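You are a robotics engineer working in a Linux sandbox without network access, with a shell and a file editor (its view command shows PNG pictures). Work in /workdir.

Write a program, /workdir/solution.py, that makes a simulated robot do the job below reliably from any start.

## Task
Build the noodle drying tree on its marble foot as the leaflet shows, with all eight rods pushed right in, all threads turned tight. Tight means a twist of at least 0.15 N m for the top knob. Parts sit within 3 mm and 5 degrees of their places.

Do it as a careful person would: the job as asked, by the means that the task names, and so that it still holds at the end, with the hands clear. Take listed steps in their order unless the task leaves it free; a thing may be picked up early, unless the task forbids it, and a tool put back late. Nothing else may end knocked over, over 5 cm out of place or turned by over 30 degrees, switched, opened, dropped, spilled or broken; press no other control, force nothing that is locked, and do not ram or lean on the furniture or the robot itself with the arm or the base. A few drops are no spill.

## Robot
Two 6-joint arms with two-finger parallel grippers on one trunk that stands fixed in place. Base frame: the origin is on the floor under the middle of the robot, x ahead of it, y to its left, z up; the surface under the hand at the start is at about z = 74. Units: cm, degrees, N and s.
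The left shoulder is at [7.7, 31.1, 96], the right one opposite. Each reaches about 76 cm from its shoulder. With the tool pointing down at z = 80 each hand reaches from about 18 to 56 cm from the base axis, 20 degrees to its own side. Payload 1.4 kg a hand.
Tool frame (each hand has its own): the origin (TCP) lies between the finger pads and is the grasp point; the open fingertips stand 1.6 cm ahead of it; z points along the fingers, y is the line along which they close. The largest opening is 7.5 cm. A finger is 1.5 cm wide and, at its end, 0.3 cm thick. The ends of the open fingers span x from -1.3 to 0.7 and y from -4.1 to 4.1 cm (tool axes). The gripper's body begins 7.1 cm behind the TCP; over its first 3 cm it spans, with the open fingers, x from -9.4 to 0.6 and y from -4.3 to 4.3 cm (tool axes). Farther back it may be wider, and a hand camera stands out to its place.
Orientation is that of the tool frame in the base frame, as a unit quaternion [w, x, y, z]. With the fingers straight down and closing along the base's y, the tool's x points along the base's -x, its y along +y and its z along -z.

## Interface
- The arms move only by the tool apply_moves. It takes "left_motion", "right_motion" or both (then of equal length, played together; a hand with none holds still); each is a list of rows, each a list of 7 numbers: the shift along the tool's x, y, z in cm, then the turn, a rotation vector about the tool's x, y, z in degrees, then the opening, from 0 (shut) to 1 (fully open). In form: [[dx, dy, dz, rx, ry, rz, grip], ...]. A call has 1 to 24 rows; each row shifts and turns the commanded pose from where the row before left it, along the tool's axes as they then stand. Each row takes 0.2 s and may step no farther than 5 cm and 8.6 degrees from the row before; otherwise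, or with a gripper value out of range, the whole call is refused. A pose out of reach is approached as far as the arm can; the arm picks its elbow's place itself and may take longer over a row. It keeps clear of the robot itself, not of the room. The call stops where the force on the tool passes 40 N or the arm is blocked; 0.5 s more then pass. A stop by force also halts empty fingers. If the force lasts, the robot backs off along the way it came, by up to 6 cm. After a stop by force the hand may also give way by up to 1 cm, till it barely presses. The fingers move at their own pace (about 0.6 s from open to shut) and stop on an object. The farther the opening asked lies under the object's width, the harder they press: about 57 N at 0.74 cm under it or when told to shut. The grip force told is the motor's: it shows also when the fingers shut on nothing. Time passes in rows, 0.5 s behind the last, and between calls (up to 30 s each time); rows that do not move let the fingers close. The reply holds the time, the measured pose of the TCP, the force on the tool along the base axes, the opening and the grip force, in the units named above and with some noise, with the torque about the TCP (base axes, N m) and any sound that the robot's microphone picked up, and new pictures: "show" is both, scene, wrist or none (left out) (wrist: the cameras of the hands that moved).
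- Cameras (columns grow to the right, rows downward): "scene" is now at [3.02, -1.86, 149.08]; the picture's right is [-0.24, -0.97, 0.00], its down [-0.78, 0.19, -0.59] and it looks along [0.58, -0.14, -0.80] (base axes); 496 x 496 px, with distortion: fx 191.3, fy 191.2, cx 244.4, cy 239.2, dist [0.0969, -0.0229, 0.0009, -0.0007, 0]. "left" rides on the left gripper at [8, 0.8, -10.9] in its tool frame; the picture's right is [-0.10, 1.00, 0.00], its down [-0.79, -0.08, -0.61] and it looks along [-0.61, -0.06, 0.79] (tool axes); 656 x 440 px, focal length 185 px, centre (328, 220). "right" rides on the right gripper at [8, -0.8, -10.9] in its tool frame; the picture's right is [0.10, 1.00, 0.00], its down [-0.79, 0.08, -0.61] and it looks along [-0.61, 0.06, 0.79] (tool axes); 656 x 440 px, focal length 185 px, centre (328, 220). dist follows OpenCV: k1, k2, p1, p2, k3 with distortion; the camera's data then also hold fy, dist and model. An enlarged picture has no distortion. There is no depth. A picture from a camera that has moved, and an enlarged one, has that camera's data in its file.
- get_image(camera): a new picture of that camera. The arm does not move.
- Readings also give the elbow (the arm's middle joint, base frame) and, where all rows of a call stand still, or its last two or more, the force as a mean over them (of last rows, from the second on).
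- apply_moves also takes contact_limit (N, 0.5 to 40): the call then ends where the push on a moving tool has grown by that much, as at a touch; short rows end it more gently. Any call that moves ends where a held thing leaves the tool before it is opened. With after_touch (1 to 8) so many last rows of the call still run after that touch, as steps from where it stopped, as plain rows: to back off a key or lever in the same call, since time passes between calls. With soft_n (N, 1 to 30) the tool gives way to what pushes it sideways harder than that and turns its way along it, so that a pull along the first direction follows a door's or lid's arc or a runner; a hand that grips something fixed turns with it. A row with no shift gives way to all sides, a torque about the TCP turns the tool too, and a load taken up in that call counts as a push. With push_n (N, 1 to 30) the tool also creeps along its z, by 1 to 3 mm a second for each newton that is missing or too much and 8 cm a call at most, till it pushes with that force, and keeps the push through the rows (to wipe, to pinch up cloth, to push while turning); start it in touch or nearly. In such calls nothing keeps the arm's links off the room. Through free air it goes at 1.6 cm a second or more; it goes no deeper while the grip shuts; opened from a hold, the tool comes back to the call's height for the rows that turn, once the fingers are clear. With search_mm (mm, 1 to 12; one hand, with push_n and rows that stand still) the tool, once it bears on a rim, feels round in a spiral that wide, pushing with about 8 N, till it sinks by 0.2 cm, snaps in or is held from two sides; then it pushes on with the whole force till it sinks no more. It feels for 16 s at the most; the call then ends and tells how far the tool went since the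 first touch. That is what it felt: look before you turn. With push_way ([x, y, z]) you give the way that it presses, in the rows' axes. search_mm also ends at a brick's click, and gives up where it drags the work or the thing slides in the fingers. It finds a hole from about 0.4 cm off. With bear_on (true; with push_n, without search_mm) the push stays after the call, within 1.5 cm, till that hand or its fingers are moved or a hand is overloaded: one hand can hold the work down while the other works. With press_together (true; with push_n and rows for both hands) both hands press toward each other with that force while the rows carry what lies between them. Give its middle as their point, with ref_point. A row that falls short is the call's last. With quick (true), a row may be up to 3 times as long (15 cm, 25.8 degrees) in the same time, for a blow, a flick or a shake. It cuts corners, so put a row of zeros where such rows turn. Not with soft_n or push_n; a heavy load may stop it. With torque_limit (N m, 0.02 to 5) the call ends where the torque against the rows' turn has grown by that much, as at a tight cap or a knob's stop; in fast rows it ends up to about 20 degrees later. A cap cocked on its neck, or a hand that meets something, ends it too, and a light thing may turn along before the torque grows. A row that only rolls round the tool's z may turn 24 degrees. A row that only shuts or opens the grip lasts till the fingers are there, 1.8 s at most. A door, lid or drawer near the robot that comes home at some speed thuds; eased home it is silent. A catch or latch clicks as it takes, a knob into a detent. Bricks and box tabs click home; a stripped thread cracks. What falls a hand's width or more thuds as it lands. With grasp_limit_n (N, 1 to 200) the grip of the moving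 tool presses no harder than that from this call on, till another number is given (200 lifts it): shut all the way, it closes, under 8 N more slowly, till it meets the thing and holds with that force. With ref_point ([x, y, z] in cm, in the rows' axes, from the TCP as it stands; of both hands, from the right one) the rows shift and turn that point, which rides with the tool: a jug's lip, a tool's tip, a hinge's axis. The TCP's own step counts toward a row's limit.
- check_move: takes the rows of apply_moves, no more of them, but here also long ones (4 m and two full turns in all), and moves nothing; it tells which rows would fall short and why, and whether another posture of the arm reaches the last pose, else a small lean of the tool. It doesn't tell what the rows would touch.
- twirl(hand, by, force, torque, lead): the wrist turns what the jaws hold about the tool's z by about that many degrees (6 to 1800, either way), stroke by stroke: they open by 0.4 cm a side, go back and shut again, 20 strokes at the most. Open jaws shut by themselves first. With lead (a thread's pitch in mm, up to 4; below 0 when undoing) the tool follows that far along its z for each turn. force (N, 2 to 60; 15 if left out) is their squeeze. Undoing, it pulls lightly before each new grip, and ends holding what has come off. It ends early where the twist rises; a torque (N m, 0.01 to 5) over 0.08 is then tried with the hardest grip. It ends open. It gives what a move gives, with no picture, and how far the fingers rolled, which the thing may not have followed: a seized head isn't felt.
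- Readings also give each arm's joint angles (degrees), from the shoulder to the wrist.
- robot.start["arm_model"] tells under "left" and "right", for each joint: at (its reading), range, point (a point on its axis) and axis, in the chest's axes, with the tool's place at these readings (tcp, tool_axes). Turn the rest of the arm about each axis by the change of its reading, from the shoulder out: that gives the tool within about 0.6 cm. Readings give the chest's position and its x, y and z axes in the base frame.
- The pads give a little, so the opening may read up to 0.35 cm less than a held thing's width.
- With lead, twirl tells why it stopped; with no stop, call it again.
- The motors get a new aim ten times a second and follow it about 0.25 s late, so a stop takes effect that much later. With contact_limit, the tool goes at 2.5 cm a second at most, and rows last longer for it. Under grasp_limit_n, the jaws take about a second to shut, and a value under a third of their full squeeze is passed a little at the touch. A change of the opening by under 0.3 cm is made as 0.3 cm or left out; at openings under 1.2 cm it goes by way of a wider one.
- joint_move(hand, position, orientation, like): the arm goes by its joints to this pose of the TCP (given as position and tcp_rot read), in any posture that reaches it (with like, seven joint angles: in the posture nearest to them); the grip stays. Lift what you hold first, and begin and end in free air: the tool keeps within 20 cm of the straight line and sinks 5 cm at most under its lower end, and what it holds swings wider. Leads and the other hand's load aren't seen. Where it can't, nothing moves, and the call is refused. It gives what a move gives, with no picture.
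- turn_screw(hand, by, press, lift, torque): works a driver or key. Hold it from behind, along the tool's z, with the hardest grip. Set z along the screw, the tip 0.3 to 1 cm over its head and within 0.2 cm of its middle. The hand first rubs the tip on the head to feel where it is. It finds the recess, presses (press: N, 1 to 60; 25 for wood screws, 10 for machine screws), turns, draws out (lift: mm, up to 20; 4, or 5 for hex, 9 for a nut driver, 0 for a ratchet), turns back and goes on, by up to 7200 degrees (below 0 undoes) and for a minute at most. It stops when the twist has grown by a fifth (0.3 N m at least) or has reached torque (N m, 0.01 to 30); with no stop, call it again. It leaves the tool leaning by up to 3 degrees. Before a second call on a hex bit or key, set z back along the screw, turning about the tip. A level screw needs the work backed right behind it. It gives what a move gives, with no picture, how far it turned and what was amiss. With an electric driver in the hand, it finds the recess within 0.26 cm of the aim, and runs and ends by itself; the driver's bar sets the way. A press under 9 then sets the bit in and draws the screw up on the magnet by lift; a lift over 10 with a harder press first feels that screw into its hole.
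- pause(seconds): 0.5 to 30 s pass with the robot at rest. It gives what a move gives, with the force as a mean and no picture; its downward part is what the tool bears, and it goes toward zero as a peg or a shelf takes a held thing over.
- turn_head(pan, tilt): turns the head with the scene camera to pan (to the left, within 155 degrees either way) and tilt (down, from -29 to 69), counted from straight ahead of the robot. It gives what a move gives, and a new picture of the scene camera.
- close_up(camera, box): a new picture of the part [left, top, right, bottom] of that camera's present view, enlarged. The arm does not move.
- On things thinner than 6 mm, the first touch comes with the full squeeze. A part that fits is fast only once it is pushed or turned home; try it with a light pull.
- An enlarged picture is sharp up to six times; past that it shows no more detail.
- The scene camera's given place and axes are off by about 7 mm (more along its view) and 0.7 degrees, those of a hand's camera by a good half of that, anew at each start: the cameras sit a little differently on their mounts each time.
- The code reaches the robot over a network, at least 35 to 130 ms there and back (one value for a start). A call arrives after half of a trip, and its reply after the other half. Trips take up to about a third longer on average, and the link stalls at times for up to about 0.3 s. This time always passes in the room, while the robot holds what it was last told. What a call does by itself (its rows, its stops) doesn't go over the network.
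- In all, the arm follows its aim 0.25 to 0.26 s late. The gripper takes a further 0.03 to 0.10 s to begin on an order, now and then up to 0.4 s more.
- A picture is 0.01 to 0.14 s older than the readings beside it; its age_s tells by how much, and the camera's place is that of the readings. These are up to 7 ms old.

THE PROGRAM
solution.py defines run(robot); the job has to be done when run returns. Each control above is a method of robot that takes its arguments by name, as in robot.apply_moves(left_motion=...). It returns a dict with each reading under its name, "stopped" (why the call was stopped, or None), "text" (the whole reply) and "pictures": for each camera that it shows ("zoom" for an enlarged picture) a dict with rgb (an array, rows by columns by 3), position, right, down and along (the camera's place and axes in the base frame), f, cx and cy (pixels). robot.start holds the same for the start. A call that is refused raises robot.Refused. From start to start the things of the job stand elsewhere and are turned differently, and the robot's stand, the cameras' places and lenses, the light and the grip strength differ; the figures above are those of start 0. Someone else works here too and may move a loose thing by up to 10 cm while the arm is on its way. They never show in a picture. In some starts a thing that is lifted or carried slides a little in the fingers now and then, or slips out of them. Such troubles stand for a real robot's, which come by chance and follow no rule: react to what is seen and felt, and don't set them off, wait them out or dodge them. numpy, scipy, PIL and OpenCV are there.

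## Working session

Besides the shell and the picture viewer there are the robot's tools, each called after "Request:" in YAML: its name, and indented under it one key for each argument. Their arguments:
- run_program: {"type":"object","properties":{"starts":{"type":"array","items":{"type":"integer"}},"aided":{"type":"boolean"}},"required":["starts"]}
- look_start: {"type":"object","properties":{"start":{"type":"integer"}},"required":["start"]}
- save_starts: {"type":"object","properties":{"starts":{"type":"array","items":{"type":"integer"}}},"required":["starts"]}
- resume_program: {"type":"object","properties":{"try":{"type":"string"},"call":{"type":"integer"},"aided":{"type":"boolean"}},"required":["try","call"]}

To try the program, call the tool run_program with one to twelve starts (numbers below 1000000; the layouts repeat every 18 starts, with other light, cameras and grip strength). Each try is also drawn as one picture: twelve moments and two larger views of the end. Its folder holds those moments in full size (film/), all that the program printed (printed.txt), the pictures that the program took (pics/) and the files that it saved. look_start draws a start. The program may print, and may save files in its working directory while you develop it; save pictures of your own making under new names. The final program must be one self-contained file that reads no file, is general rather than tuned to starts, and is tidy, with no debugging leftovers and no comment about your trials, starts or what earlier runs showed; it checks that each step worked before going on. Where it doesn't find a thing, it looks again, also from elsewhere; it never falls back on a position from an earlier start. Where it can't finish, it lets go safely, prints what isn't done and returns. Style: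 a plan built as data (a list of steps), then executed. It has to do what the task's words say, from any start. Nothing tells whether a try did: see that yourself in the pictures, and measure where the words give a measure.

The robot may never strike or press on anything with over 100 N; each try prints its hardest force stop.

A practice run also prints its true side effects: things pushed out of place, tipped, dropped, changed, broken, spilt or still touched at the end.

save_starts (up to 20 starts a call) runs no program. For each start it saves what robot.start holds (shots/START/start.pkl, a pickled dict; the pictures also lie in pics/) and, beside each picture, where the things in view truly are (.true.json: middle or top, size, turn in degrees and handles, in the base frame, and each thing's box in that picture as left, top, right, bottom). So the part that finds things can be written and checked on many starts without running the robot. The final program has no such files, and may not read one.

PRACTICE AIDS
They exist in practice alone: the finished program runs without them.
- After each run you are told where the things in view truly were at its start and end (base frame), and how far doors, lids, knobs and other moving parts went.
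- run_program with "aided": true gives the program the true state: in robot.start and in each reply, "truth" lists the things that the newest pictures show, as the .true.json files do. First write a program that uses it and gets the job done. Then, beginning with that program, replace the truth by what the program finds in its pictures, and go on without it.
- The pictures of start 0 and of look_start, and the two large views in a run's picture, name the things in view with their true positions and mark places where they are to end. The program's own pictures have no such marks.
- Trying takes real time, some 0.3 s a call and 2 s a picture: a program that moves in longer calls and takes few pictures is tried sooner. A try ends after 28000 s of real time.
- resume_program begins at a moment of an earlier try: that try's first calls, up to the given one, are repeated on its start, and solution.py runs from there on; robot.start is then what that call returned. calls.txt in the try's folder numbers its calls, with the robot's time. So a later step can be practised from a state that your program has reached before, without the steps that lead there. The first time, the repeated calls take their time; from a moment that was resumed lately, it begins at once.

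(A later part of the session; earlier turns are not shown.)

```bash
cd /workdir && cat src/c_view.py src/c_wfind.py
```

```text
# ---------------------------------------------------------------- pictures and edge fitting

DIRECTIONS, SURE = 12, 255
# Hue and its leeway in degrees, least and most saturation.
COLOURS = {'red': (0, 13, 0.45, 1), 'brown': (19, 13, 0.3, 1), 'wood': (39, 23, 0.1, 1),
           'blue': (212, 22, 0.3, 1), 'green': (128, 45, 0.08, 1), 'pale': (0, 180, 0, 0.33)}
TABLE_COLOUR = np.array([0.81, 1.0, 0.83])


def direction_of(normals):
    return np.round(np.arctan2(normals[:, 1], normals[:, 0]) / np.pi * DIRECTIONS).astype(int) % DIRECTIONS


class View:
    """A picture, the pose of its camera and the things that may stand in its way."""

    def __init__(self, picture, camera, name=None, gains=1.0):
        self.rgb, self.gains = np.ascontiguousarray(picture['rgb']), gains
        self.f, self.centre = picture['f'], np.array([picture['cx'], picture['cy']]) - 0.5
        self.camera, self.name, self.screens, self.crossed = camera, name, [], set()
        self.size = np.array(self.rgb.shape[1::-1])
        self.bend, self.slopes, self.maps, self.tints = np.eye(4), {}, {}, {}
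        self.blanked = np.zeros(self.rgb.shape[:2], bool)

    def project(self, points):
        local = apply(inv(self.camera), points)
        return local[..., :2] / np.maximum(local[..., 2:], 0.5) * self.f + self.centre

    def ray(self, pixel):
        local = np.concatenate([(pixel - self.centre) / self.f, np.ones_like(pixel[..., :1])], -1)
        return unit(local @ self.camera[:3, :3].T)

    def at_level(self, pixel, z):
        ray, eye = self.ray(np.asarray(pixel, float)), self.camera[:3, 3]
        return eye + ray * (z - eye[2]) / ray[..., 2:]

    def inside(self, pixels, margin=3):
        return np.all((pixels > margin) & (pixels < self.size - 1 - margin), axis=-1)

    def slope(self, blur):
        """The picture's gradients along columns and rows, in lightness and two colour axes."""
        if blur not in self.slopes:
            smooth = cv2.GaussianBlur(self.rgb.astype(np.float32), (0, 0), blur)
            mix = np.array([[0.33, 0.34, 0.33], [0.9, -0.9, 0], [0.4, 0.4, -0.8]], np.float32)
            tones = np.log(smooth + 35) @ mix.T * (100 * blur)
            self.slopes[blur] = [cv2.Sobel(tones, -1, *order, scale=1 / 8)
                                 for order in ((1, 0), (0, 1))]
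        return self.slopes[blur]

    def strength(self, pixels, normals, blur, along=(0,)):
        """How clearly an edge with the given normal runs through each pixel (rows of pixels)."""
        nx, ny = normals[..., 0, None], normals[..., 1, None]
        tangents = normals[..., ::-1] * (-1, 1)
        gx = gy = 0
        for step in along:
            at = (pixels + tangents * step).astype(np.float32)
            columns, rows = (cv2.remap(s, at, None, cv2.INTER_LINEAR) for s in self.slope(blur))
            gx, gy = gx + columns / len(along), gy + rows / len(along)
        across = np.linalg.norm(gx * nx + gy * ny, axis=-1)
        return np.maximum(across - np.linalg.norm(gy * nx - gx * ny, axis=-1), 0)

    def evidence(self, reach):
        """For each direction of normals: how surely, up to SURE, a sharp edge runs within reach of each pixel."""
        if reach in self.maps:
            return self.maps[reach]
        if reach:
            disc = cv2.getStructuringElement(cv2.MORPH_ELLIPSE, (2 * reach + 1,) * 2)
            maps = np.array([cv2.blur(cv2.dilate(m, disc), (reach | 1,) * 2) for m in self.evidence(0)])
        else:
            (gx, gy), maps = self.slope(1.0), []
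            for k in range(DIRECTIONS):
                nx, ny = map(float, level(180 * k / DIRECTIONS)[:2])
                ys, xs = np.mgrid[-4:5, -4:5]
                line = np.maximum(1 - np.abs(xs * nx + ys * ny), 0) * (np.hypot(xs, ys) < 4.5)
                across, along = (np.sqrt(cv2.transform(cv2.filter2D(g, -1, line / line.sum()) ** 2, np.ones((1, 3))))
                                 for g in (cv2.addWeighted(gx, nx, gy, ny, 0), cv2.addWeighted(gy, nx, gx, -ny, 0)))
                ridges = cv2.morphologyEx(np.maximum(across - along, 0), cv2.MORPH_TOPHAT, np.ones((7, 7)))
                maps.append(ridges ** 2)
            grain = max(1.3 ** 2, 12 * float(np.percentile([m[::5, ::5] for m in maps], 80)))
            maps = np.array([np.uint8(SURE * m / (m + grain) + 0.5) for m in maps])
        self.maps[reach] = maps
        return maps

    def blank(self, mask, directions=None):
        """Leave a part of the picture, or its edges of some directions, out of further searches."""
        self.maps = {0: self.evidence(0)}
        for k in range(DIRECTIONS) if directions is None else directions:
            self.maps[0][k % DIRECTIONS][mask] = round(0.3 * SURE)
        self.blanked |= mask & (directions is None)

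    def tint(self, colour):
        """Where the picture has a colour."""
        if colour not in self.tints:
            balanced = np.minimum(cv2.blur(self.rgb, (3, 3)) * np.float32(self.gains / 255), 1)
            tones = cv2.cvtColor(balanced, cv2.COLOR_RGB2HSV)
            (hue, saturation, _), (middle, width, least, most) = cv2.split(tones), COLOURS[colour]
            mask = (np.abs(wrap(hue - middle)) <= width) & (saturation >= least) & (saturation <= most)
            self.tints[colour] = mask & ~(self.tint('green') & (saturation > 0.15)) if colour == 'pale' else mask
        return self.tints[colour]

    def hidden(self, points):
        hidden = np.zeros(len(points), bool)
        for screen, place, grow in self.screens:
            hidden |= screen.hides(place, points, self.camera[:3, 3], grow)
        return hidden

    def visible(self, shape, T):
        """The edge points of a shape at T that show in this picture, with their tangents."""
        points, tangents = shape.showing(T, self.camera[:3, 3])
        keep = self.inside(self.project(apply(T, points)))
        keep[keep] = ~self.hidden(apply(T, points[keep]))
        return points[keep], tangents[keep]

    def trace(self, T, points, tangents):
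        """Pixels of edge points and the edges' normals there."""
        pixels = self.project(apply(T, points))
        run = unit(self.project(apply(T, points + 0.01 * tangents)) - pixels)
        return pixels, run[:, ::-1] * (1, -1)

    def rates(self, T, points, normals):
        """Pixels that edge points move along their normals for each unit of a nudge of T."""
        world = apply(T, points)
        local = apply(inv(self.camera), world)
        push = np.column_stack([normals, -(normals * local[:, :2]).sum(1) / local[:, 2]])
        push = (push * self.f / local[:, 2:]) @ self.camera[:3, :3].T
        return np.hstack([push, np.radians(np.cross(world - T[:3, 3], push))])


def nearest_edges(view, pixels, normals, reach):
    """Distance along each normal to the likeliest edge, and a weight for it."""
    span = int(np.ceil(2.5 * reach)) + 1
    steps = np.arange(-span, span + 1.0)
    lines = pixels[:, None] + normals[:, None] * steps[:, None]
    blur = 1.0 if reach < 5 else 1.8
    power = view.strength(lines, normals[:, None], blur, (-2, 0, 2))
    left, mid, right = power[:, :-2], power[:, 1:-1], power[:, 2:]
    peak = (mid > left) & (mid >= right)
    place = steps[1:-1] + 0.5 * (left - right) / np.minimum(left - 2 * mid + right, -1e-6) * peak
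    weight = peak * mid ** 2 / (mid ** 2 + 2.0 ** 2)
    liking = weight * mid ** 0.3 * np.exp(-0.5 * (place / reach) ** 2)
    rows, best = np.arange(len(pixels)), liking.argmax(axis=1)
    return place[rows, best], weight[rows, best]


@dataclass
class Fit:
    pose: np.ndarray
    information: np.ndarray
    support: float
    count: int


def refine(views, shape, T, prior, belief, reaches=(8, 5, 3, 2, 1.2, 1.0)):
    """Fit a shape's pose to the edges in the views, starting at T and drawn toward prior."""
    information, support, count = np.zeros((6, 6)), 0.0, 0
    for reach in reaches:
        rates, gaps, weights = [], [], []
        for view in views:
            points, tangents = view.visible(shape, T)
            if len(points):
                pixels, normals = view.trace(T, points, tangents)
                gap, weight = nearest_edges(view, pixels, normals, reach)
                rates.append(view.rates(T, points, normals))
                gaps.append(gap)
                weights.append(weight)
        if not rates:
            return Fit(T, np.zeros((6, 6)), 0.0, 0)
        rates, gaps, weights = np.vstack(rates), np.concatenate(gaps), np.concatenate(weights)
        step, drift, count = np.zeros(6), offset(T, prior), len(gaps)
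        for _ in range(4):
            trust = weights / (1 + ((gaps - rates @ step) / (0.7 * reach)) ** 2) ** 2
            scaled = rates * (trust * min(0.25, 25 / count) / (0.5 * reach) ** 2)[:, None]
            information = scaled.T @ rates
            step = np.linalg.solve(information + belief, scaled.T @ gaps - belief @ drift)
        T = nudged(T, step)
        support = float(np.mean(weights * np.exp(-0.5 * ((gaps - rates @ step) / 1.2) ** 2)))
    return Fit(T, information, support, count)


def spread(count, most):
    return np.linspace(0, count - 1, min(count, most)).astype(int)


def promising(view, shape, prior, cov, tries):
    """A few poses near a prior at which the picture bears the shape's edges out best."""
    points, tangents = view.visible(shape, prior)
    some = spread(len(points), 120)
    normals = view.trace(prior, points[some], tangents[some])[1]
    rates, arms = view.rates(prior, points[some], normals), points[some] @ prior[:3, :3].T
    metric, belief, rng = rates.T @ rates / len(some), np.linalg.inv(cov), np.random.default_rng(0)
    width = np.sqrt(np.trace(metric @ cov))
    if width < 1.5:
        return [prior]

    def scores(nudges, reach):
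        turns = Rotation.from_rotvec(nudges[:, 3:], degrees=True).as_matrix()
        pixels = view.project(arms @ turns.transpose(0, 2, 1) + (prior[:3, 3] + nudges[:, None, :3]))
        columns, rows = np.clip(np.round(pixels).astype(int), 0, view.size - 1).transpose(2, 0, 1)
        found = view.evidence(reach)[direction_of(normals), rows, columns].mean(axis=1) / SURE
        return found - 0.003 * ((nudges @ belief) * nudges).sum(axis=1)

    def best_apart(nudges, reach, count):
        nudges, kept = nudges[np.argsort(-scores(nudges, reach))[:1000]], []
        while len(nudges) and len(kept) < count:
            kept.append(nudges[0])
            nudges = nudges[(((nudges - nudges[0]) @ metric) * (nudges - nudges[0])).sum(axis=1) > reach ** 2]
        return np.array(kept)

    reaches = [reach for reach in (10, 5, 3, 2) if reach < max(width / 1.5, 2.5)]
    nudges = rng.multivariate_normal(np.zeros(6), 1.7 * cov, 4000)
    for wider, reach in zip(reaches, reaches[1:] + [1]):
        kept = best_apart(nudges, wider, 6 * wider)
        near = rng.multivariate_normal(np.zeros(6), np.linalg.inv(2 * belief + 4 * metric / wider ** 2), 100)
        nudges = (kept[:, None] + np.vstack([near, np.zeros(6)])).reshape(-1, 6)
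    return [nudged(prior, d) for d in best_apart(nudges, 1, tries)]


def locate(view, shape, prior, cov, tries=3):
    """The best fit of a shape within about three standard deviations of a prior pose."""
    if len(view.visible(shape, prior)[0]) < 8:
        return Fit(prior, np.zeros((6, 6)), 0.0, 0)
    belief = np.linalg.inv(cov)
    fits = [refine([view], shape, T, prior, belief, (3, 2, 1.2, 1.0)) for T in promising(view, shape, prior, cov, tries)]
    return max(fits, key=lambda f: f.support - 0.003 * offset(f.pose, prior) @ belief @ offset(f.pose, prior))


def unbiased(fit, prior, cov):
    """The fit with the prior's pull taken out, for a filter that holds that prior itself."""
    pull = np.linalg.solve(cov, offset(fit.pose, prior))
    step = np.linalg.solve(fit.information + 0.05 * np.linalg.inv(cov), pull)
    return Fit(nudged(fit.pose, step), fit.information, fit.support, fit.count)
# ---------------------------------------------------------------- finding things in a picture

SCALE = 12.0    # pixels to the cm in a view from above
# For each kind: its colour, and how it may lie as (tilt, spins about its own axis, span of headings).
SLIGHT_SPINS = tuple(range(0, 90, 6))
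HUB_LIES = [(0, (0,), 90), (16, SLIGHT_SPINS, 360), (90, (0, 45), 180)]
LOOKS = {'post board': ('wood', [(0, (0,), 180)]), 'rod board': ('wood', [(0, (0,), 180)]),
         'leaflet': ('pale', [(0, (0,), 120)]), 'foot': ('pale', [(0, (0,), 360)]),
         'stick': ('blue', [(90, (0,), 360)]), 'post': ('wood', [(90, (0,), 360)]),
         'dark hub': ('brown', HUB_LIES), 'red hub': ('red', HUB_LIES),
         'spacer': ('wood', [(0, (0,), 90), (25, SLIGHT_SPINS[::2], 360), (90, (0,), 180), (70, (0,), 360)]),
         'knob': ('brown', [(0, (0,), 1), (25, (0,), 360), (78, (0,), 360), (100, (0,), 360), (180, (0,), 1)]),
         'rod': ('wood', [(90, (0,), 180)])}
BOARDS = ('post board', 'rod board')
STANDING = ('foot', *BOARDS, 'leaflet')


def view_from_above(views, low, high):
    """Pictures from one viewpoint, joined into one that looks straight down on a part of the table."""
    eye = views[0].camera[:3, 3]
    size = np.round((np.asarray(high) - low) * SCALE).astype(int)[::-1]
    picture = {'rgb': np.zeros((size[1], size[0], 3), np.uint8), 'f': SCALE * (eye[2] - TABLE),
               'cx': (high[1] - eye[1]) * SCALE, 'cy': (high[0] - eye[0]) * SCALE}
    plan = View(picture, frame(eye, -Z, -Y), views[0].name, views[0].gains)
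    plan.bend, plan.blanked[:] = inv(views[0].camera) @ plan.camera, True
    for view in views:
        lenses = [np.array([[v.f, 0, v.centre[0]], [0, v.f, v.centre[1]], [0, 0, 1]]) for v in (view, plan)]
        warp = lenses[1] @ plan.bend[:3, :3].T @ np.linalg.inv(lenses[0])
        seen = cv2.warpPerspective(np.ones(view.rgb.shape[:2], np.uint8), warp, size, flags=cv2.INTER_NEAREST)
        seen = cv2.erode(seen, np.ones((9, 9))) > 0
        smooth = cv2.GaussianBlur(view.rgb, (0, 0), max(0.1, 0.4 * (view.f / plan.f - 1)))
        plan.rgb[seen], plan.blanked[seen] = cv2.warpPerspective(smooth, warp, size, flags=cv2.INTER_CUBIC)[seen], False
    return plan


def filled(view, polygons, grow=0):
    """A mask of the convex hulls of some groups of pixels."""
    mask = np.zeros(view.rgb.shape[:2], np.uint8)
    for pixels in polygons:
        cv2.fillConvexPoly(mask, cv2.convexHull(np.clip(np.round(pixels), -1e4, 1e4).astype(np.int32)), 1)
    return cv2.dilate(mask, np.ones((2 * grow + 1,) * 2)) > 0


def table_top(view):
    """The mask of the green table with all that lies on it."""
    green = cv2.morphologyEx(view.tint('green').astype(np.uint8), cv2.MORPH_OPEN, np.ones((25, 25)))
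    return filled(view, [np.argwhere(green[::4, ::4])[:, ::-1] * 4] if green.any() else [])


def footprint(view, name, T, grow):
    return filled(view, [view.project(apply(T, solid.points)) for solid in shape_of(name).solids], grow)


def cross_out(view, name, T):
    """Blank what a known thing accounts for; where parts may lie on it, only its rims."""
    if not shape_of(name).slabs:
        view.blank(footprint(view, name, T, 2))
    for top, halves in shape_of(name).slabs:
        rim = apply(T @ top, at_height(square(2) * halves, 0))
        rim = view.project(np.stack([rim, at_height(rim[:, :2], TABLE)], axis=1))
        for sides in ((0, 1), (2, 3)), ((1, 2), (3, 0)):
            strips = [np.vstack([rim[a], rim[b]]) for a, b in sides]
            k = direction_of(strips[0][2:3] - strips[0][:1])[0] + DIRECTIONS // 2
            view.blank(filled(view, strips, 3), (k - 1, k, k + 1))


def candidates(view, kind, lie, colour, allowed, count):
    """Rough poses at which a thing, lying in one way, best matches edges and colour from above."""
    shape, (tilt, spins, span) = SHAPES[kind], lie
    corners = shape.corners() - shape.middle
    radius = min(np.linalg.norm(corners, axis=1).max(), 20)
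    reach = 3 if radius < 6 else 4 if radius < 9 else 6
    step, stride = np.degrees(1.4 * reach / SCALE / radius), 2 * reach // 3
    if len(spins) > 2:
        turns = [rot(level(way) * tilt) @ rot(Z * spin) for way in range(0, span, 45) for spin in spins]
    else:
        ways = np.arange(-span / 2, span / 2, step)
        turns = [rot(Z * way) @ rot(Y * tilt) @ rot(Z * spin) for way in ways for spin in spins]
    edges, tints = view.evidence(reach).reshape(-1), colour.astype(np.float32)
    patch = int(SCALE * (radius if kind in BOARDS else min(radius, 6)))
    near = cv2.blur(tints, (patch, patch)) > (0.08 if kind in ('stick', 'rod') else 0.3)
    spots = np.argwhere((allowed & near)[::stride, ::stride])[:, ::-1] * stride
    tiles = np.unique(spots // (0.25 * view.f), axis=0, return_inverse=True)[1].ravel()
    flat, eye, found = np.array([1, view.size[0]]), view.camera[:3, 3], []
    # A part may lie on a board; a big thing may seem nearer or farther while the camera's place is unsure.
    lifts = np.array([0, -1, 1]) * (eye[2] - TABLE) / 28 if kind in STANDING else [0.7]
    for here, R, lift in itertools.product([spots[tiles == tile] for tile in np.unique(tiles)], turns, lifts):
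        height, centre = TABLE + lift - (corners @ R[2]).min(), here.mean(axis=0)
        T = pose(view.at_level(centre, height), R) @ pose(-shape.middle)
        inner = apply(T, shape.filling[shape.lit(T, shape.filling, eye)])
        fill = np.round(view.project(inner) - centre).astype(int) @ flat
        share = tints.take((here @ flat)[:, None] + fill, mode='clip').mean(axis=1)
        here, share = here[share > 0.45], share[share > 0.45]
        if len(here):
            points, tangents = shape.showing(T, eye)
            lit = np.flatnonzero(shape.lit(T, points, eye))
            some = lit[spread(len(lit), 70)]
            pixels, normals = view.trace(T, points[some], tangents[some])
            rim = np.round(pixels - centre).astype(int) @ flat + direction_of(normals) * tints.size
            scores = edges.take((here @ flat)[:, None] + rim, mode='clip').mean(axis=1) * share ** 0.5
            place = view.at_level(here[scores.argmax()], height)
            found.append((scores.max(), pose(place, R) @ pose(-shape.middle)))
    found = [T for _, T in sorted(found, key=lambda f: -f[0])]
    elsewhere = [T for T in found[count:] if norm(apply(T, shape.middle) - apply(found[0], shape.middle)) > radius]
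    return found[:count] + elsewhere[:count // 2]


def lowered(view, kind, T, room):
    """A pose moved along the line of sight till the thing rests on what is under it."""
    sight = unit(apply(T, SHAPES[kind].middle) - view.camera[:3, 3])
    shifts = np.arange(-4.5, 4, 0.05)[:, None] * sight / -sight[2]
    points = apply(T, part_points(kind))
    sunk = room.height(points[spread(len(points), 150)] + shifts[:, None]) < -0.3
    return pose(shifts[max(0, sunk.argmax() - 6)]) @ T


def lying_doubt(kind, T, across, height, tilt, yaw):
    """The doubt about a thing on the table, given for its middle."""
    carry = lever(-T[:3, :3] @ SHAPES[kind].middle)
    return carry @ doubt((across, across, height), (tilt, tilt, yaw)) @ carry.T


def lies_flat(T):
    return np.abs(T[2, :3]).max() > np.cos(np.radians(5))


def tilt_doubt(kind, T):
    return 0.4 if kind in STANDING else 1.5 if lies_flat(T) else 6.0


def mark_for(view, shape, T, colour):
    """How well edges and colour bear a pose out, from 0 to 1, and how much of the thing shows."""
    (points, tangents), eye = view.visible(shape, T), view.camera[:3, 3]
    lit, inner = shape.lit(T, points, eye), apply(T, shape.filling[shape.lit(T, shape.filling, eye)])
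    showing = view.inside(view.project(inner)) & ~view.hidden(inner)
    if lit.sum() < 12 or showing.mean() < 0.4:
        return 0.0, 0
    points, tangents, (columns, rows) = points[lit], tangents[lit], np.round(view.project(inner[showing])).astype(int).T
    pixels, normals = view.trace(T, points, tangents)
    edges = view.evidence(0)[(direction_of(normals), *np.round(pixels).astype(int).T[::-1])] / SURE
    length = np.hypot(*(view.project(apply(T, points + shape.spacing * tangents)) - pixels).T)
    return float(np.average(edges, weights=length) * colour[rows, columns].mean() ** 0.5), length.sum()


def sighting(view, kind, T):
    """Fit a thing near a rough pose; gives a rank among its like, the mark and the pose."""
    belief = np.linalg.inv(lying_doubt(kind, T, 0.4, 1.2 if kind in STANDING else 0.6, tilt_doubt(kind, T), 4))
    fineness = view.f / norm(T[:3, 3] - view.camera[:3, 3]) / SCALE * (2 if kind in STANDING else 1)
    reaches = [reach for reach in (12, 7, 4, 2.5) if reach < 5.5 * fineness] + [1.5, 1]
    T = refine([view], SHAPES[kind], T, T, belief, reaches).pose
    mark, length = mark_for(view, SHAPES[kind], T, view.tint(LOOKS[kind][0]) & ~view.blanked)
    if mark and kind not in STANDING:    # a piece of a part's outline is matched by much else
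        mark *= (len(view.visible(SHAPES[kind], T)[0]) / len(SHAPES[kind].showing(T, view.camera[:3, 3])[0])) ** 0.5
    return (mark - 0.35) * length ** 0.5 * (1 if lies_flat(T) else 0.85), mark, T


def search(view, kind, allowed, room, sharp=None, guesses=()):
    """The likeliest pose of a kind of thing in a view from above, and its mark.

    The poses are judged in the sharp view, if there is one, along with any guesses.
    """
    tint, lies = LOOKS[kind]
    colour, found = view.tint(tint) & ~view.blanked, [(-np.inf, 0.0, None)]
    for T in guesses:
        found.append(sighting(sharp, kind, locate(sharp, SHAPES[kind], T, lying_doubt(kind, T, 0.5, 0.2, 1, 3)).pose))
    for lie in lies:
        for T in candidates(view, kind, lie, colour, allowed, 8 if len(lies) == 1 else 4):
            found.append(sighting(sharp or view, kind, T if kind in STANDING else lowered(view, kind, T, room)))
    return max(found, key=lambda f: f[0])[1:]
```

```bash
cd /workdir && cat src/h_cell.py src/i_watch.py src/i_xfind.py
```

```text
# ---------------------------------------------------------------- the robot and its cameras

SHARP_ZOOM = 6


def stated_camera(picture):
    return frame(picture['position'], picture['along'], np.array(picture['right'], float))


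class Cell:
    """The robot together with what it knows of the things around it."""

    def __init__(self, robot):
        self.robot, self.belief = robot, Belief()
        self.arms = {hand: Arm(self, hand) for hand in SIDE}
        self.found, self.unsure, self.furniture, self.table = [], set(), TRUNK, None
        self.tried = {}    # for each part, the grasps with which it has been taken or missed
        self.lenses = {name + ' camera': picture for name, picture in robot.start['pictures'].items()}
        self.belief.head = stated_camera(self.lenses['scene camera'])
        for arm in self.arms.values():
            arm.read(robot.start)
        self.gains = {camera: self.white_balance(camera) for camera in self.lenses}

    def call(self, control, **arguments):
        reply = getattr(self.robot, control)(**arguments)
        if 'left_position' in reply:
            for arm in self.arms.values():
                arm.read(reply)
        return reply

    def other(self, arm):
        return next(a for a in self.arms.values() if a is not arm)

    def enter(self, name, T, cov):
        if name not in self.found:
            self.found.append(name)
        self.belief.put(name, T, cov)

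    def forget(self, name):
        if name in self.found:
            self.found.remove(name)
            self.belief.attach(name, None)

    def knows(self, name):
        return name is None or name in SIDE or (name in self.found and self.knows(self.belief.parents[name]))

    @property
    def things(self):
        return [name for name in self.found if self.knows(name)]

    def room(self, arm=None, moved=None):
        """All that an arm may run into; without an arm, all that stands on the table.

        moved gives other poses to suppose for some things, or None to suppose them gone.
        """
        poses = {name: self.belief[name] for name in self.things if self.belief.parents[name] not in SIDE}
        poses = {name: T for name, T in (poses | (moved or {})).items() if T is not None}
        points = [apply(T, part_points(kind_of(name))) for name, T in poses.items()]
        if arm:
            points.append(self.other(arm).body().points(self.other(arm).joints))
        slabs = [(T @ top, halves) for name, T in poses.items() for top, halves in shape_of(name).slabs]
        return Room(np.vstack([self.furniture, *points]), slabs)

    def screens(self, camera, skip=()):
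        """What may hide a thing from a camera, and by how much to widen it."""
        screens = [(shape_of(name), self.belief[name], -0.3 if 'board' in name else 0.08)
                   for name in self.things if name not in skip]
        for arm in self.arms.values():
            if arm.hand not in skip:
                screens.append((gripper_shape(round(arm.gap, 1)), arm.tool, 0.12 if arm.camera == camera else 0.4))
        return screens + [(PLATE, np.eye(4), 0.2)]

    def in_sight(self, camera, name, share=0.2):
        """Whether, for all that is known, such a share of a thing shows to a camera."""
        view = View(self.lenses[camera], self.belief[camera], camera)
        self.prepare(view, name)
        points = apply(self.belief[name], shape_of(name).filling)
        return np.mean(view.inside(view.project(points)) & ~view.hidden(points)) > share

    def pixels(self, camera, points):
        """Where points show in a camera's plain picture, and that picture's size."""
        lens = self.lenses[camera]
        view, (k1, k2) = View(lens, self.belief[camera]), lens.get('dist', (0, 0))[:2]
        pixels = view.project(points) - view.centre
        r2 = np.minimum(((pixels / view.f) ** 2).sum(axis=1, keepdims=True), 2.5)
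        return view.centre + pixels * (1 + k1 * r2 + k2 * r2 ** 2), view.size

    def white_balance(self, camera):
        """The gains that give the table top, the greenest thing ahead, its own colour in a camera."""
        pixels, size = self.pixels(camera, grid(np.arange(20, 70.0), np.arange(-55, 50.0), [TABLE]))
        columns, rows = pixels[within(pixels, 0, size - 1, 0)].astype(int).T
        colours = cv2.blur(self.lenses[camera]['rgb'], (3, 3))[rows, columns] + 0.5
        colours = colours[within(colours[:, 1:2], 80, 252, 0)]
        if len(colours) < 200:
            return 1.0
        greenness = colours[:, 1] / colours[:, ::2].max(axis=1)
        gains = TABLE_COLOUR / np.median(colours[greenness > 0.94 * np.percentile(greenness, 85)], axis=0)
        gains /= gains.min()
        return gains if gains.max() < 1.35 else 1.0

    def zoom(self, camera, low, high):
        box = [int(round(v)) for v in (*low, *high)]
        picture = self.call('close_up', camera=camera.split()[0], box=box)['pictures']['zoom']
        return View(picture, self.belief[camera], camera, self.gains[camera])

    def snap(self, camera, points, margin=1.0):
        """An enlarged picture that takes in these points and a margin around them."""
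        pixels, size = self.pixels(camera, points)
        border = margin * self.lenses[camera]['f'] / cdist(points, [self.belief[camera][:3, 3]]).min()
        low, high = np.clip([pixels.min(axis=0) - border, pixels.max(axis=0) + border], 0, size)
        half = size * np.clip(((high - low) / size).max(), 1 / SHARP_ZOOM, 1) / 2
        middle = np.clip((low + high) / 2, half, size - half)
        return self.zoom(camera, middle - half, middle + half)

    def prepare(self, view, name):
        """Bring a picture's camera, and what may hide a thing in it, up to date."""
        view.camera, view.screens = self.belief[view.name] @ view.bend, self.screens(view.name, [name])

    def measure(self, view, name, near=None, least=0.4):
        """Fit a thing in a picture just taken and, if it is there, take that in.

        near is a pose with its doubt to start from, where the belief is too vague for that.
        """
        prior, cov = near or (self.belief[name], 2 * self.belief.doubt(name, view.name) + doubt(0.02, 0.1))
        self.prepare(view, name)
        fit = locate(view, shape_of(name), prior, cov)
        self.note(view, name, fit, prior)
        if fit.support < least or fit.count < 12:
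            return False
        noise = self.sight_noise(view, name, fit.pose)
        self.belief.relate(name, view.name, unbiased(fit, prior, cov).pose, fit.information, noise)
        return True

    def measure_others(self, view, name):
        """Take in whatever else lies on the table and shows well in a picture of a thing."""
        for other in self.things:
            if other not in (name, 'leaflet') and self.belief.parents[other] is None:
                self.prepare(view, other)
                points = view.visible(shape_of(other), self.belief[other])[0]
                if len(points) > (20 if other in STANDING else 90):
                    self.measure(view, other, least=0.65)

    @staticmethod
    def sight_noise(view, name, T):
        """What a fit can be off by because the drawn shape is not quite the real one."""
        seen = apply(T, view.visible(shape_of(name), T)[0])
        middle, size = seen.mean(axis=0), norm(np.ptp(seen, axis=0))
        sight = middle - view.camera[:3, 3]
        carry = lever(T[:3, 3] - middle)
        noise = doubt((0.012, 0.012, 0.012 + 0.04 * norm(sight) / size), 0.05 + 1.2 / size, frame(middle, sight))
        return carry @ noise @ carry.T

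    def look(self, camera, *names, points=None, margin=1.5, least=0.4):
        """Take one picture of some things, or of these points of them; tell which were there."""
        if points is None:
            points = np.vstack([apply(self.belief[name], shape_of(name).corners()) for name in names])
        view = self.snap(camera, points, margin)
        return [name for name in names if self.measure(view, name, least=least)]

    def calibrate_hand(self, arm):
        """Find how a hand's camera sits on its mount from where the open fingers show."""
        tips = np.array([(0.6, y, z) for y in (-5.5, 5.5) for z in (-3.5, 1.6)])
        view, tool = self.snap(arm.camera, apply(arm.tool, tips)), arm.tool
        cov = self.belief.doubt(arm.hand, arm.camera)
        fit = locate(view, gripper_shape(round(arm.gap, 1)), tool, cov)
        if fit.support > 0.6:
            noise = doubt((0.04, 0.01, 0.06), 0.3, tool)
            self.belief.relate(arm.hand, arm.camera, unbiased(fit, tool, cov).pose, fit.information, noise)
        return fit.support > 0.6

    def note_search(self, plan, sharp, name, mark, T):
        pass

    def note(self, view, name, fit, prior):
        pass
# ---------------------------------------------------------------- looking with a free hand

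def rest_pose(hand):
    bearing = 65 * SIDE[hand]
    return aimed(arm_base(hand) + level(bearing) * 29 + 2 * Z, bearing, 15)


def rest(arm):
    if norm(offset(rest_pose(arm.hand), arm.tool)[:3]) > 3:
        arm.travel(rest_pose(arm.hand))


def vantages(arm, point, distances):
    """Tool poses from which the hand's camera has the point in view, clear of the fingers."""
    camera, bearing = mount(arm.hand)[:3, 3], heading(point - arm_base(arm.hand))
    for distance, pitch, swing, aside in itertools.product(
            distances, range(0, 91, 15), range(-75, 76, 15), (0, -28, 28)):
        ahead = camera + distance * rot(X * aside) @ rot(Y * -14) @ Z
        yield aimed(point, bearing + swing, pitch) @ pose(-ahead)


def watch(cell, arm, points, dislike, skip=(), distances=(24, 31), stay=0.3):
    """Bring a free hand to where its camera sees the points; dislike prices a line of sight."""
    middle, screens = points.mean(axis=0), cell.screens(None, [*skip, arm.hand])
    body, room, choices = arm.body(), cell.room(arm), []
    for k, T in enumerate([arm.tool, *vantages(arm, middle, distances)]):
        if arm.spare(T) > 3:
            eye = View(cell.lenses[arm.camera], T @ cell.belief.values[arm.camera])
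            if eye.inside(eye.project(points), 25).all():
                sight = middle - eye.camera[:3, 3]
                cost = dislike(unit(sight)) + norm(sight) / 25 + 2.5 * np.exp(-(arm.spare(T) - 2) / 7)
                choices.append((cost - stay * (k == 0), k, T, eye.camera[:3, 3]))
    best = (np.inf, None, None)
    for cost, k, T, eye in sorted(choices, key=lambda c: c[:2]):
        if cost < best[0] and body.clearance(joints_for(arm.hand, T), room) > (2.5 if k else 1.5):
            hidden = np.zeros(len(points), bool)
            for shape, place, grow in screens + [(gripper_shape(round(arm.gap, 1)), T, 0.1)]:
                hidden |= shape.hides(place, points, eye, grow + 0.3)
            best = min(best, (cost + 3 * hidden.mean(), k, T), key=lambda c: c[0])
    if best[1]:
        arm.travel(best[2])
    return best[1] is not None


def across(axis, other):
    """Prices a line of sight that is to run across another and a little against an axis."""
    return lambda sight: 2 * (sight @ unit(other)) ** 2 + 2 * (sight @ axis + 0.25) ** 2


def along(direction):
    return lambda sight: 3 * (1 - sight @ unit(direction))
# ---------------------------------------------------------------- finding things on the table

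UNMISTAKABLE, LOOK_ALIKES = ('stick', 'red hub', 'dark hub', 'post'), ('knob', 'spacer')
PARTS = UNMISTAKABLE + LOOK_ALIKES
RODS = tuple(f'rod {k + 1}' for k in range(len(RACK)))
REACHED = np.array([(14, -76), (80, 58)])
FARTHEST = 66    # no part is looked for farther ahead than this
BLIND_SPOT = np.array([20, -30, TABLE])    # the plate hides the table's near edge from the head
# The least marks with the scene camera and with a hand's camera, where they are not the usual ones.
LEAST_MARKS = {'rod': (0.45, 0.62), 'post': (0.5, 0.6), 'spacer': (0.62, 0.68), 'knob': (0.5, 0.5),
               'rod board': (0.62, 0.55)}


def scene_from_above(cell):
    """All of the table that the arms reach, from the scene camera's enlarged pictures."""
    for arm in cell.arms.values():
        rest(arm)
    points = grid(np.arange(14, 72, 2.0), np.arange(-76, 60, 2.0), [TABLE + 1])
    pixels, size = cell.pixels('scene camera', points)
    pixels, side = pixels[within(pixels, 0, size, 0)], size[0] // SHARP_ZOOM + 1
    tiles = np.unique((pixels - pixels.min(axis=0)) // (side - 9), axis=0)
    lows = np.clip(pixels.min(axis=0) + tiles * (side - 9) - 4, 0, size - side).astype(int)
    return view_from_above([cell.zoom('scene camera', low, low + side) for low in lows], *REACHED)


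def take_in(cell, view, name, T):
    """Enter a thing that shows at T in a picture."""
    kind, standing = kind_of(name), name in STANDING
    if standing:
        height = TABLE - shape_of(name).corners()[:, 2].min()
        level_pose = frame((*T[:2, 3], height), Z, T[:3, 0])
        cell.enter(name, level_pose, doubt((5, 5, 0.05), (0.1, 0.1, 20)))
    else:
        drop = cell.room().drop(apply(T, part_points(kind)))
        drop, height = (drop, 0.08 if lies_flat(T) else 0.15) if abs(drop) < 0.8 else (0, 0.6)
        cell.enter(name, shift(z=-drop) @ T, lying_doubt(kind, T, 5, height, tilt_doubt(kind, T), 20))
    if not cell.measure(view, name, (T, lying_doubt(kind, T, 0.1, 0.4, tilt_doubt(kind, T) / 2, 1)), 0.2):
        cell.enter(name, T, lying_doubt(kind, T, 0.7, 0.5, tilt_doubt(kind, T), 4))


def seek(cell, plan, name, sharp=None, guesses=()):
    """Search a view from above for a thing, apart from where others are; gives a mark and a pose."""
    kind = kind_of(name)
    cell.forget(name)
    for view in filter(None, (plan, sharp)):
        cell.prepare(view, name)
    for other in set(cell.things) - plan.crossed:
        cross_out(plan, other, cell.belief[other])
        plan.crossed.add(other)
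    places = plan.at_level(np.indices(plan.size)[:, ::8, ::8].T, TABLE)
    allowed = (cell.table.distance(places) < -2.5) & ((places[..., 0] < FARTHEST) | (kind == 'leaflet'))
    return search(plan, kind, cv2.resize(np.uint8(allowed), plan.size) > 0, cell.room(), sharp, guesses)


def spot(cell, plan, name, sharp=None, guesses=()):
    """Enter a thing if it shows in a view from above."""
    kind, (mark, T) = kind_of(name), seek(cell, plan, name, sharp, guesses)
    cell.note_search(plan, sharp, name, mark, T)
    if mark < LEAST_MARKS.get(kind, (0.55, 0.55))[bool(sharp)]:
        return False
    take_in(cell, sharp or plan, name, T @ turn(Z, 180) if kind == 'post board' and T[0, 1] < 0 else T)
    cell.unsure.add(name)
    return True


def note_clutter(cell, plan, top):
    """Big things on the table that are no part of the job, and bear none, are kept clear of as well."""
    patches, parts = top & ~plan.tint('green'), np.zeros_like(top)
    for name in cell.things:
        if name in STANDING:
            patches &= ~footprint(plan, name, cell.belief[name], 2 * int(SCALE))
        else:
            parts |= footprint(plan, name, cell.belief[name], 0)
    patches = cv2.morphologyEx(np.uint8(patches), cv2.MORPH_OPEN, np.ones((int(9 * SCALE),) * 2))
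    labels = cv2.connectedComponents(patches)[1]
    patches[np.isin(labels, np.unique(labels[parts]))] = 0
    stride = int(2 * SCALE)
    patches = cv2.dilate(patches, np.ones((int(5 * SCALE),) * 2))[::stride, ::stride]
    places = plan.at_level(np.argwhere(patches)[:, ::-1] * stride, TABLE)
    cell.furniture = np.vstack([TRUNK, places + 2 * Z, places + 5 * Z])


def survey(cell):
    """Find the table, the foot, the boards, the leaflet and the parts with the scene camera."""
    plan = scene_from_above(cell)
    top = table_top(plan)
    if top.mean() < 0.2:
        raise Trouble('the table was not found')
    rim = plan.at_level(cv2.convexHull(np.argwhere(top[::4, ::4])[:, ::-1].astype(np.int32))[:, 0] * 4, TABLE)
    behind_plate = PLATE.hides(np.eye(4), rim * (1, 0, 1) - X / 2, plan.camera[:3, 3], 0.2)
    rim = np.vstack([rim, rim[behind_plate] - 6 * X])
    cell.table = Convex(np.vstack([rim - 50 * Z, rim + 50 * Z]))
    for name in STANDING:
        spot(cell, plan, name)
    for name, slot in zip(RODS, RACK if cell.knows('rod board') else ()):
        cell.prepare(plan, name)
        _, mark, T = sighting(plan, 'rod', cell.belief['rod board'] @ slot)
        if mark > 0.33:
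            take_in(cell, plan, name, frame(T[:3, 3], T[:3, 2], Z))
    for name in UNMISTAKABLE:
        spot(cell, plan, name)
    for name in sorted(LOOK_ALIKES, key=lambda name: -seek(cell, plan, name)[0]):
        spot(cell, plan, name)
    note_clutter(cell, plan, top)


def scan(cell, name, middle, radius, sight=-Z, guesses=()):
    """Search the table around a place with a hand's camera."""
    points = middle + grid((-radius, radius), (-radius, radius), [0])
    for arm in sorted(cell.arms.values(), key=lambda a: norm(arm_base(a.hand) - middle)):
        if not arm.held:
            rest(cell.other(arm))
            if watch(cell, arm, np.vstack([points, [middle] * 4]), along(sight), skip=[name], stay=0):
                view = cell.snap(arm.camera, points)
                cell.measure_others(view, name)
                plan = view_from_above([view], middle[:2] - radius - 4, middle[:2] + radius + 4)
                return spot(cell, plan, name, view, guesses)
    return False


def inspect(cell, name):
    """Look closely at how a thing lies, if need be also from the side; tell whether it is there."""
    shape, guess = shape_of(name), cell.belief[name]
    middle, radius = apply(guess, shape.middle), np.linalg.norm(shape.corners() - shape.middle, axis=1).max()
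    for sight in (-Z, Y * np.sign(middle[1]) - Z):
        if scan(cell, name, middle, 0.8 * radius + 3, sight, [guess]):
            cell.unsure.discard(name)
            return True
    cell.forget(name)
    return False


def find(cell, name):
    """Make sure of where a thing is; if need be, look for it all over the table with the hands."""
    last = apply(cell.belief[name], shape_of(name).middle) if name in cell.belief.values else BLIND_SPOT
    if cell.knows(name) and (name not in cell.unsure or inspect(cell, name)):
        return
    for other in LOOK_ALIKES if name in LOOK_ALIKES else ():
        if cell.knows(other) and other in cell.unsure:
            inspect(cell, other)
    if spot(cell, scene_from_above(cell), name) and inspect(cell, name):
        return
    if scan(cell, name, np.r_[last[:2], TABLE + 1], 13) and inspect(cell, name):
        return
    places = grid((20, 37, 54), np.arange(-56, 57, 16), [TABLE + 1])
    for place in sorted(places, key=lambda p: norm(p - last) + 15 * (p[0] > 20)):
        if cell.table.distance(place) < 0 and scan(cell, name, place, 11) and inspect(cell, name):
            return
    raise Missing(f'the {name} was not found')


def calibrate(cell, arm):
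    """Learn the errors of an arm and its camera by looking at the foot from three sides."""
    rest(cell.other(arm))
    cell.calibrate_hand(arm)
    bearing, seen = heading(cell.belief['foot'][:3, 3] - arm_base(arm.hand)), []
    for swing, dip in ((0, 75), (45, 45), (-45, 45)):
        corners = apply(cell.belief['foot'], shape_of('foot').corners())
        watch(cell, arm, corners, along(rot(Z * (bearing + swing)) @ rot(Y * dip) @ X), skip=['foot'], stay=0)
        seen += cell.look(arm.camera, 'foot')
    if len(seen) < 2:
        raise Lost('foot', 'the foot is not where it was')
    cell.unsure.discard('foot')
```

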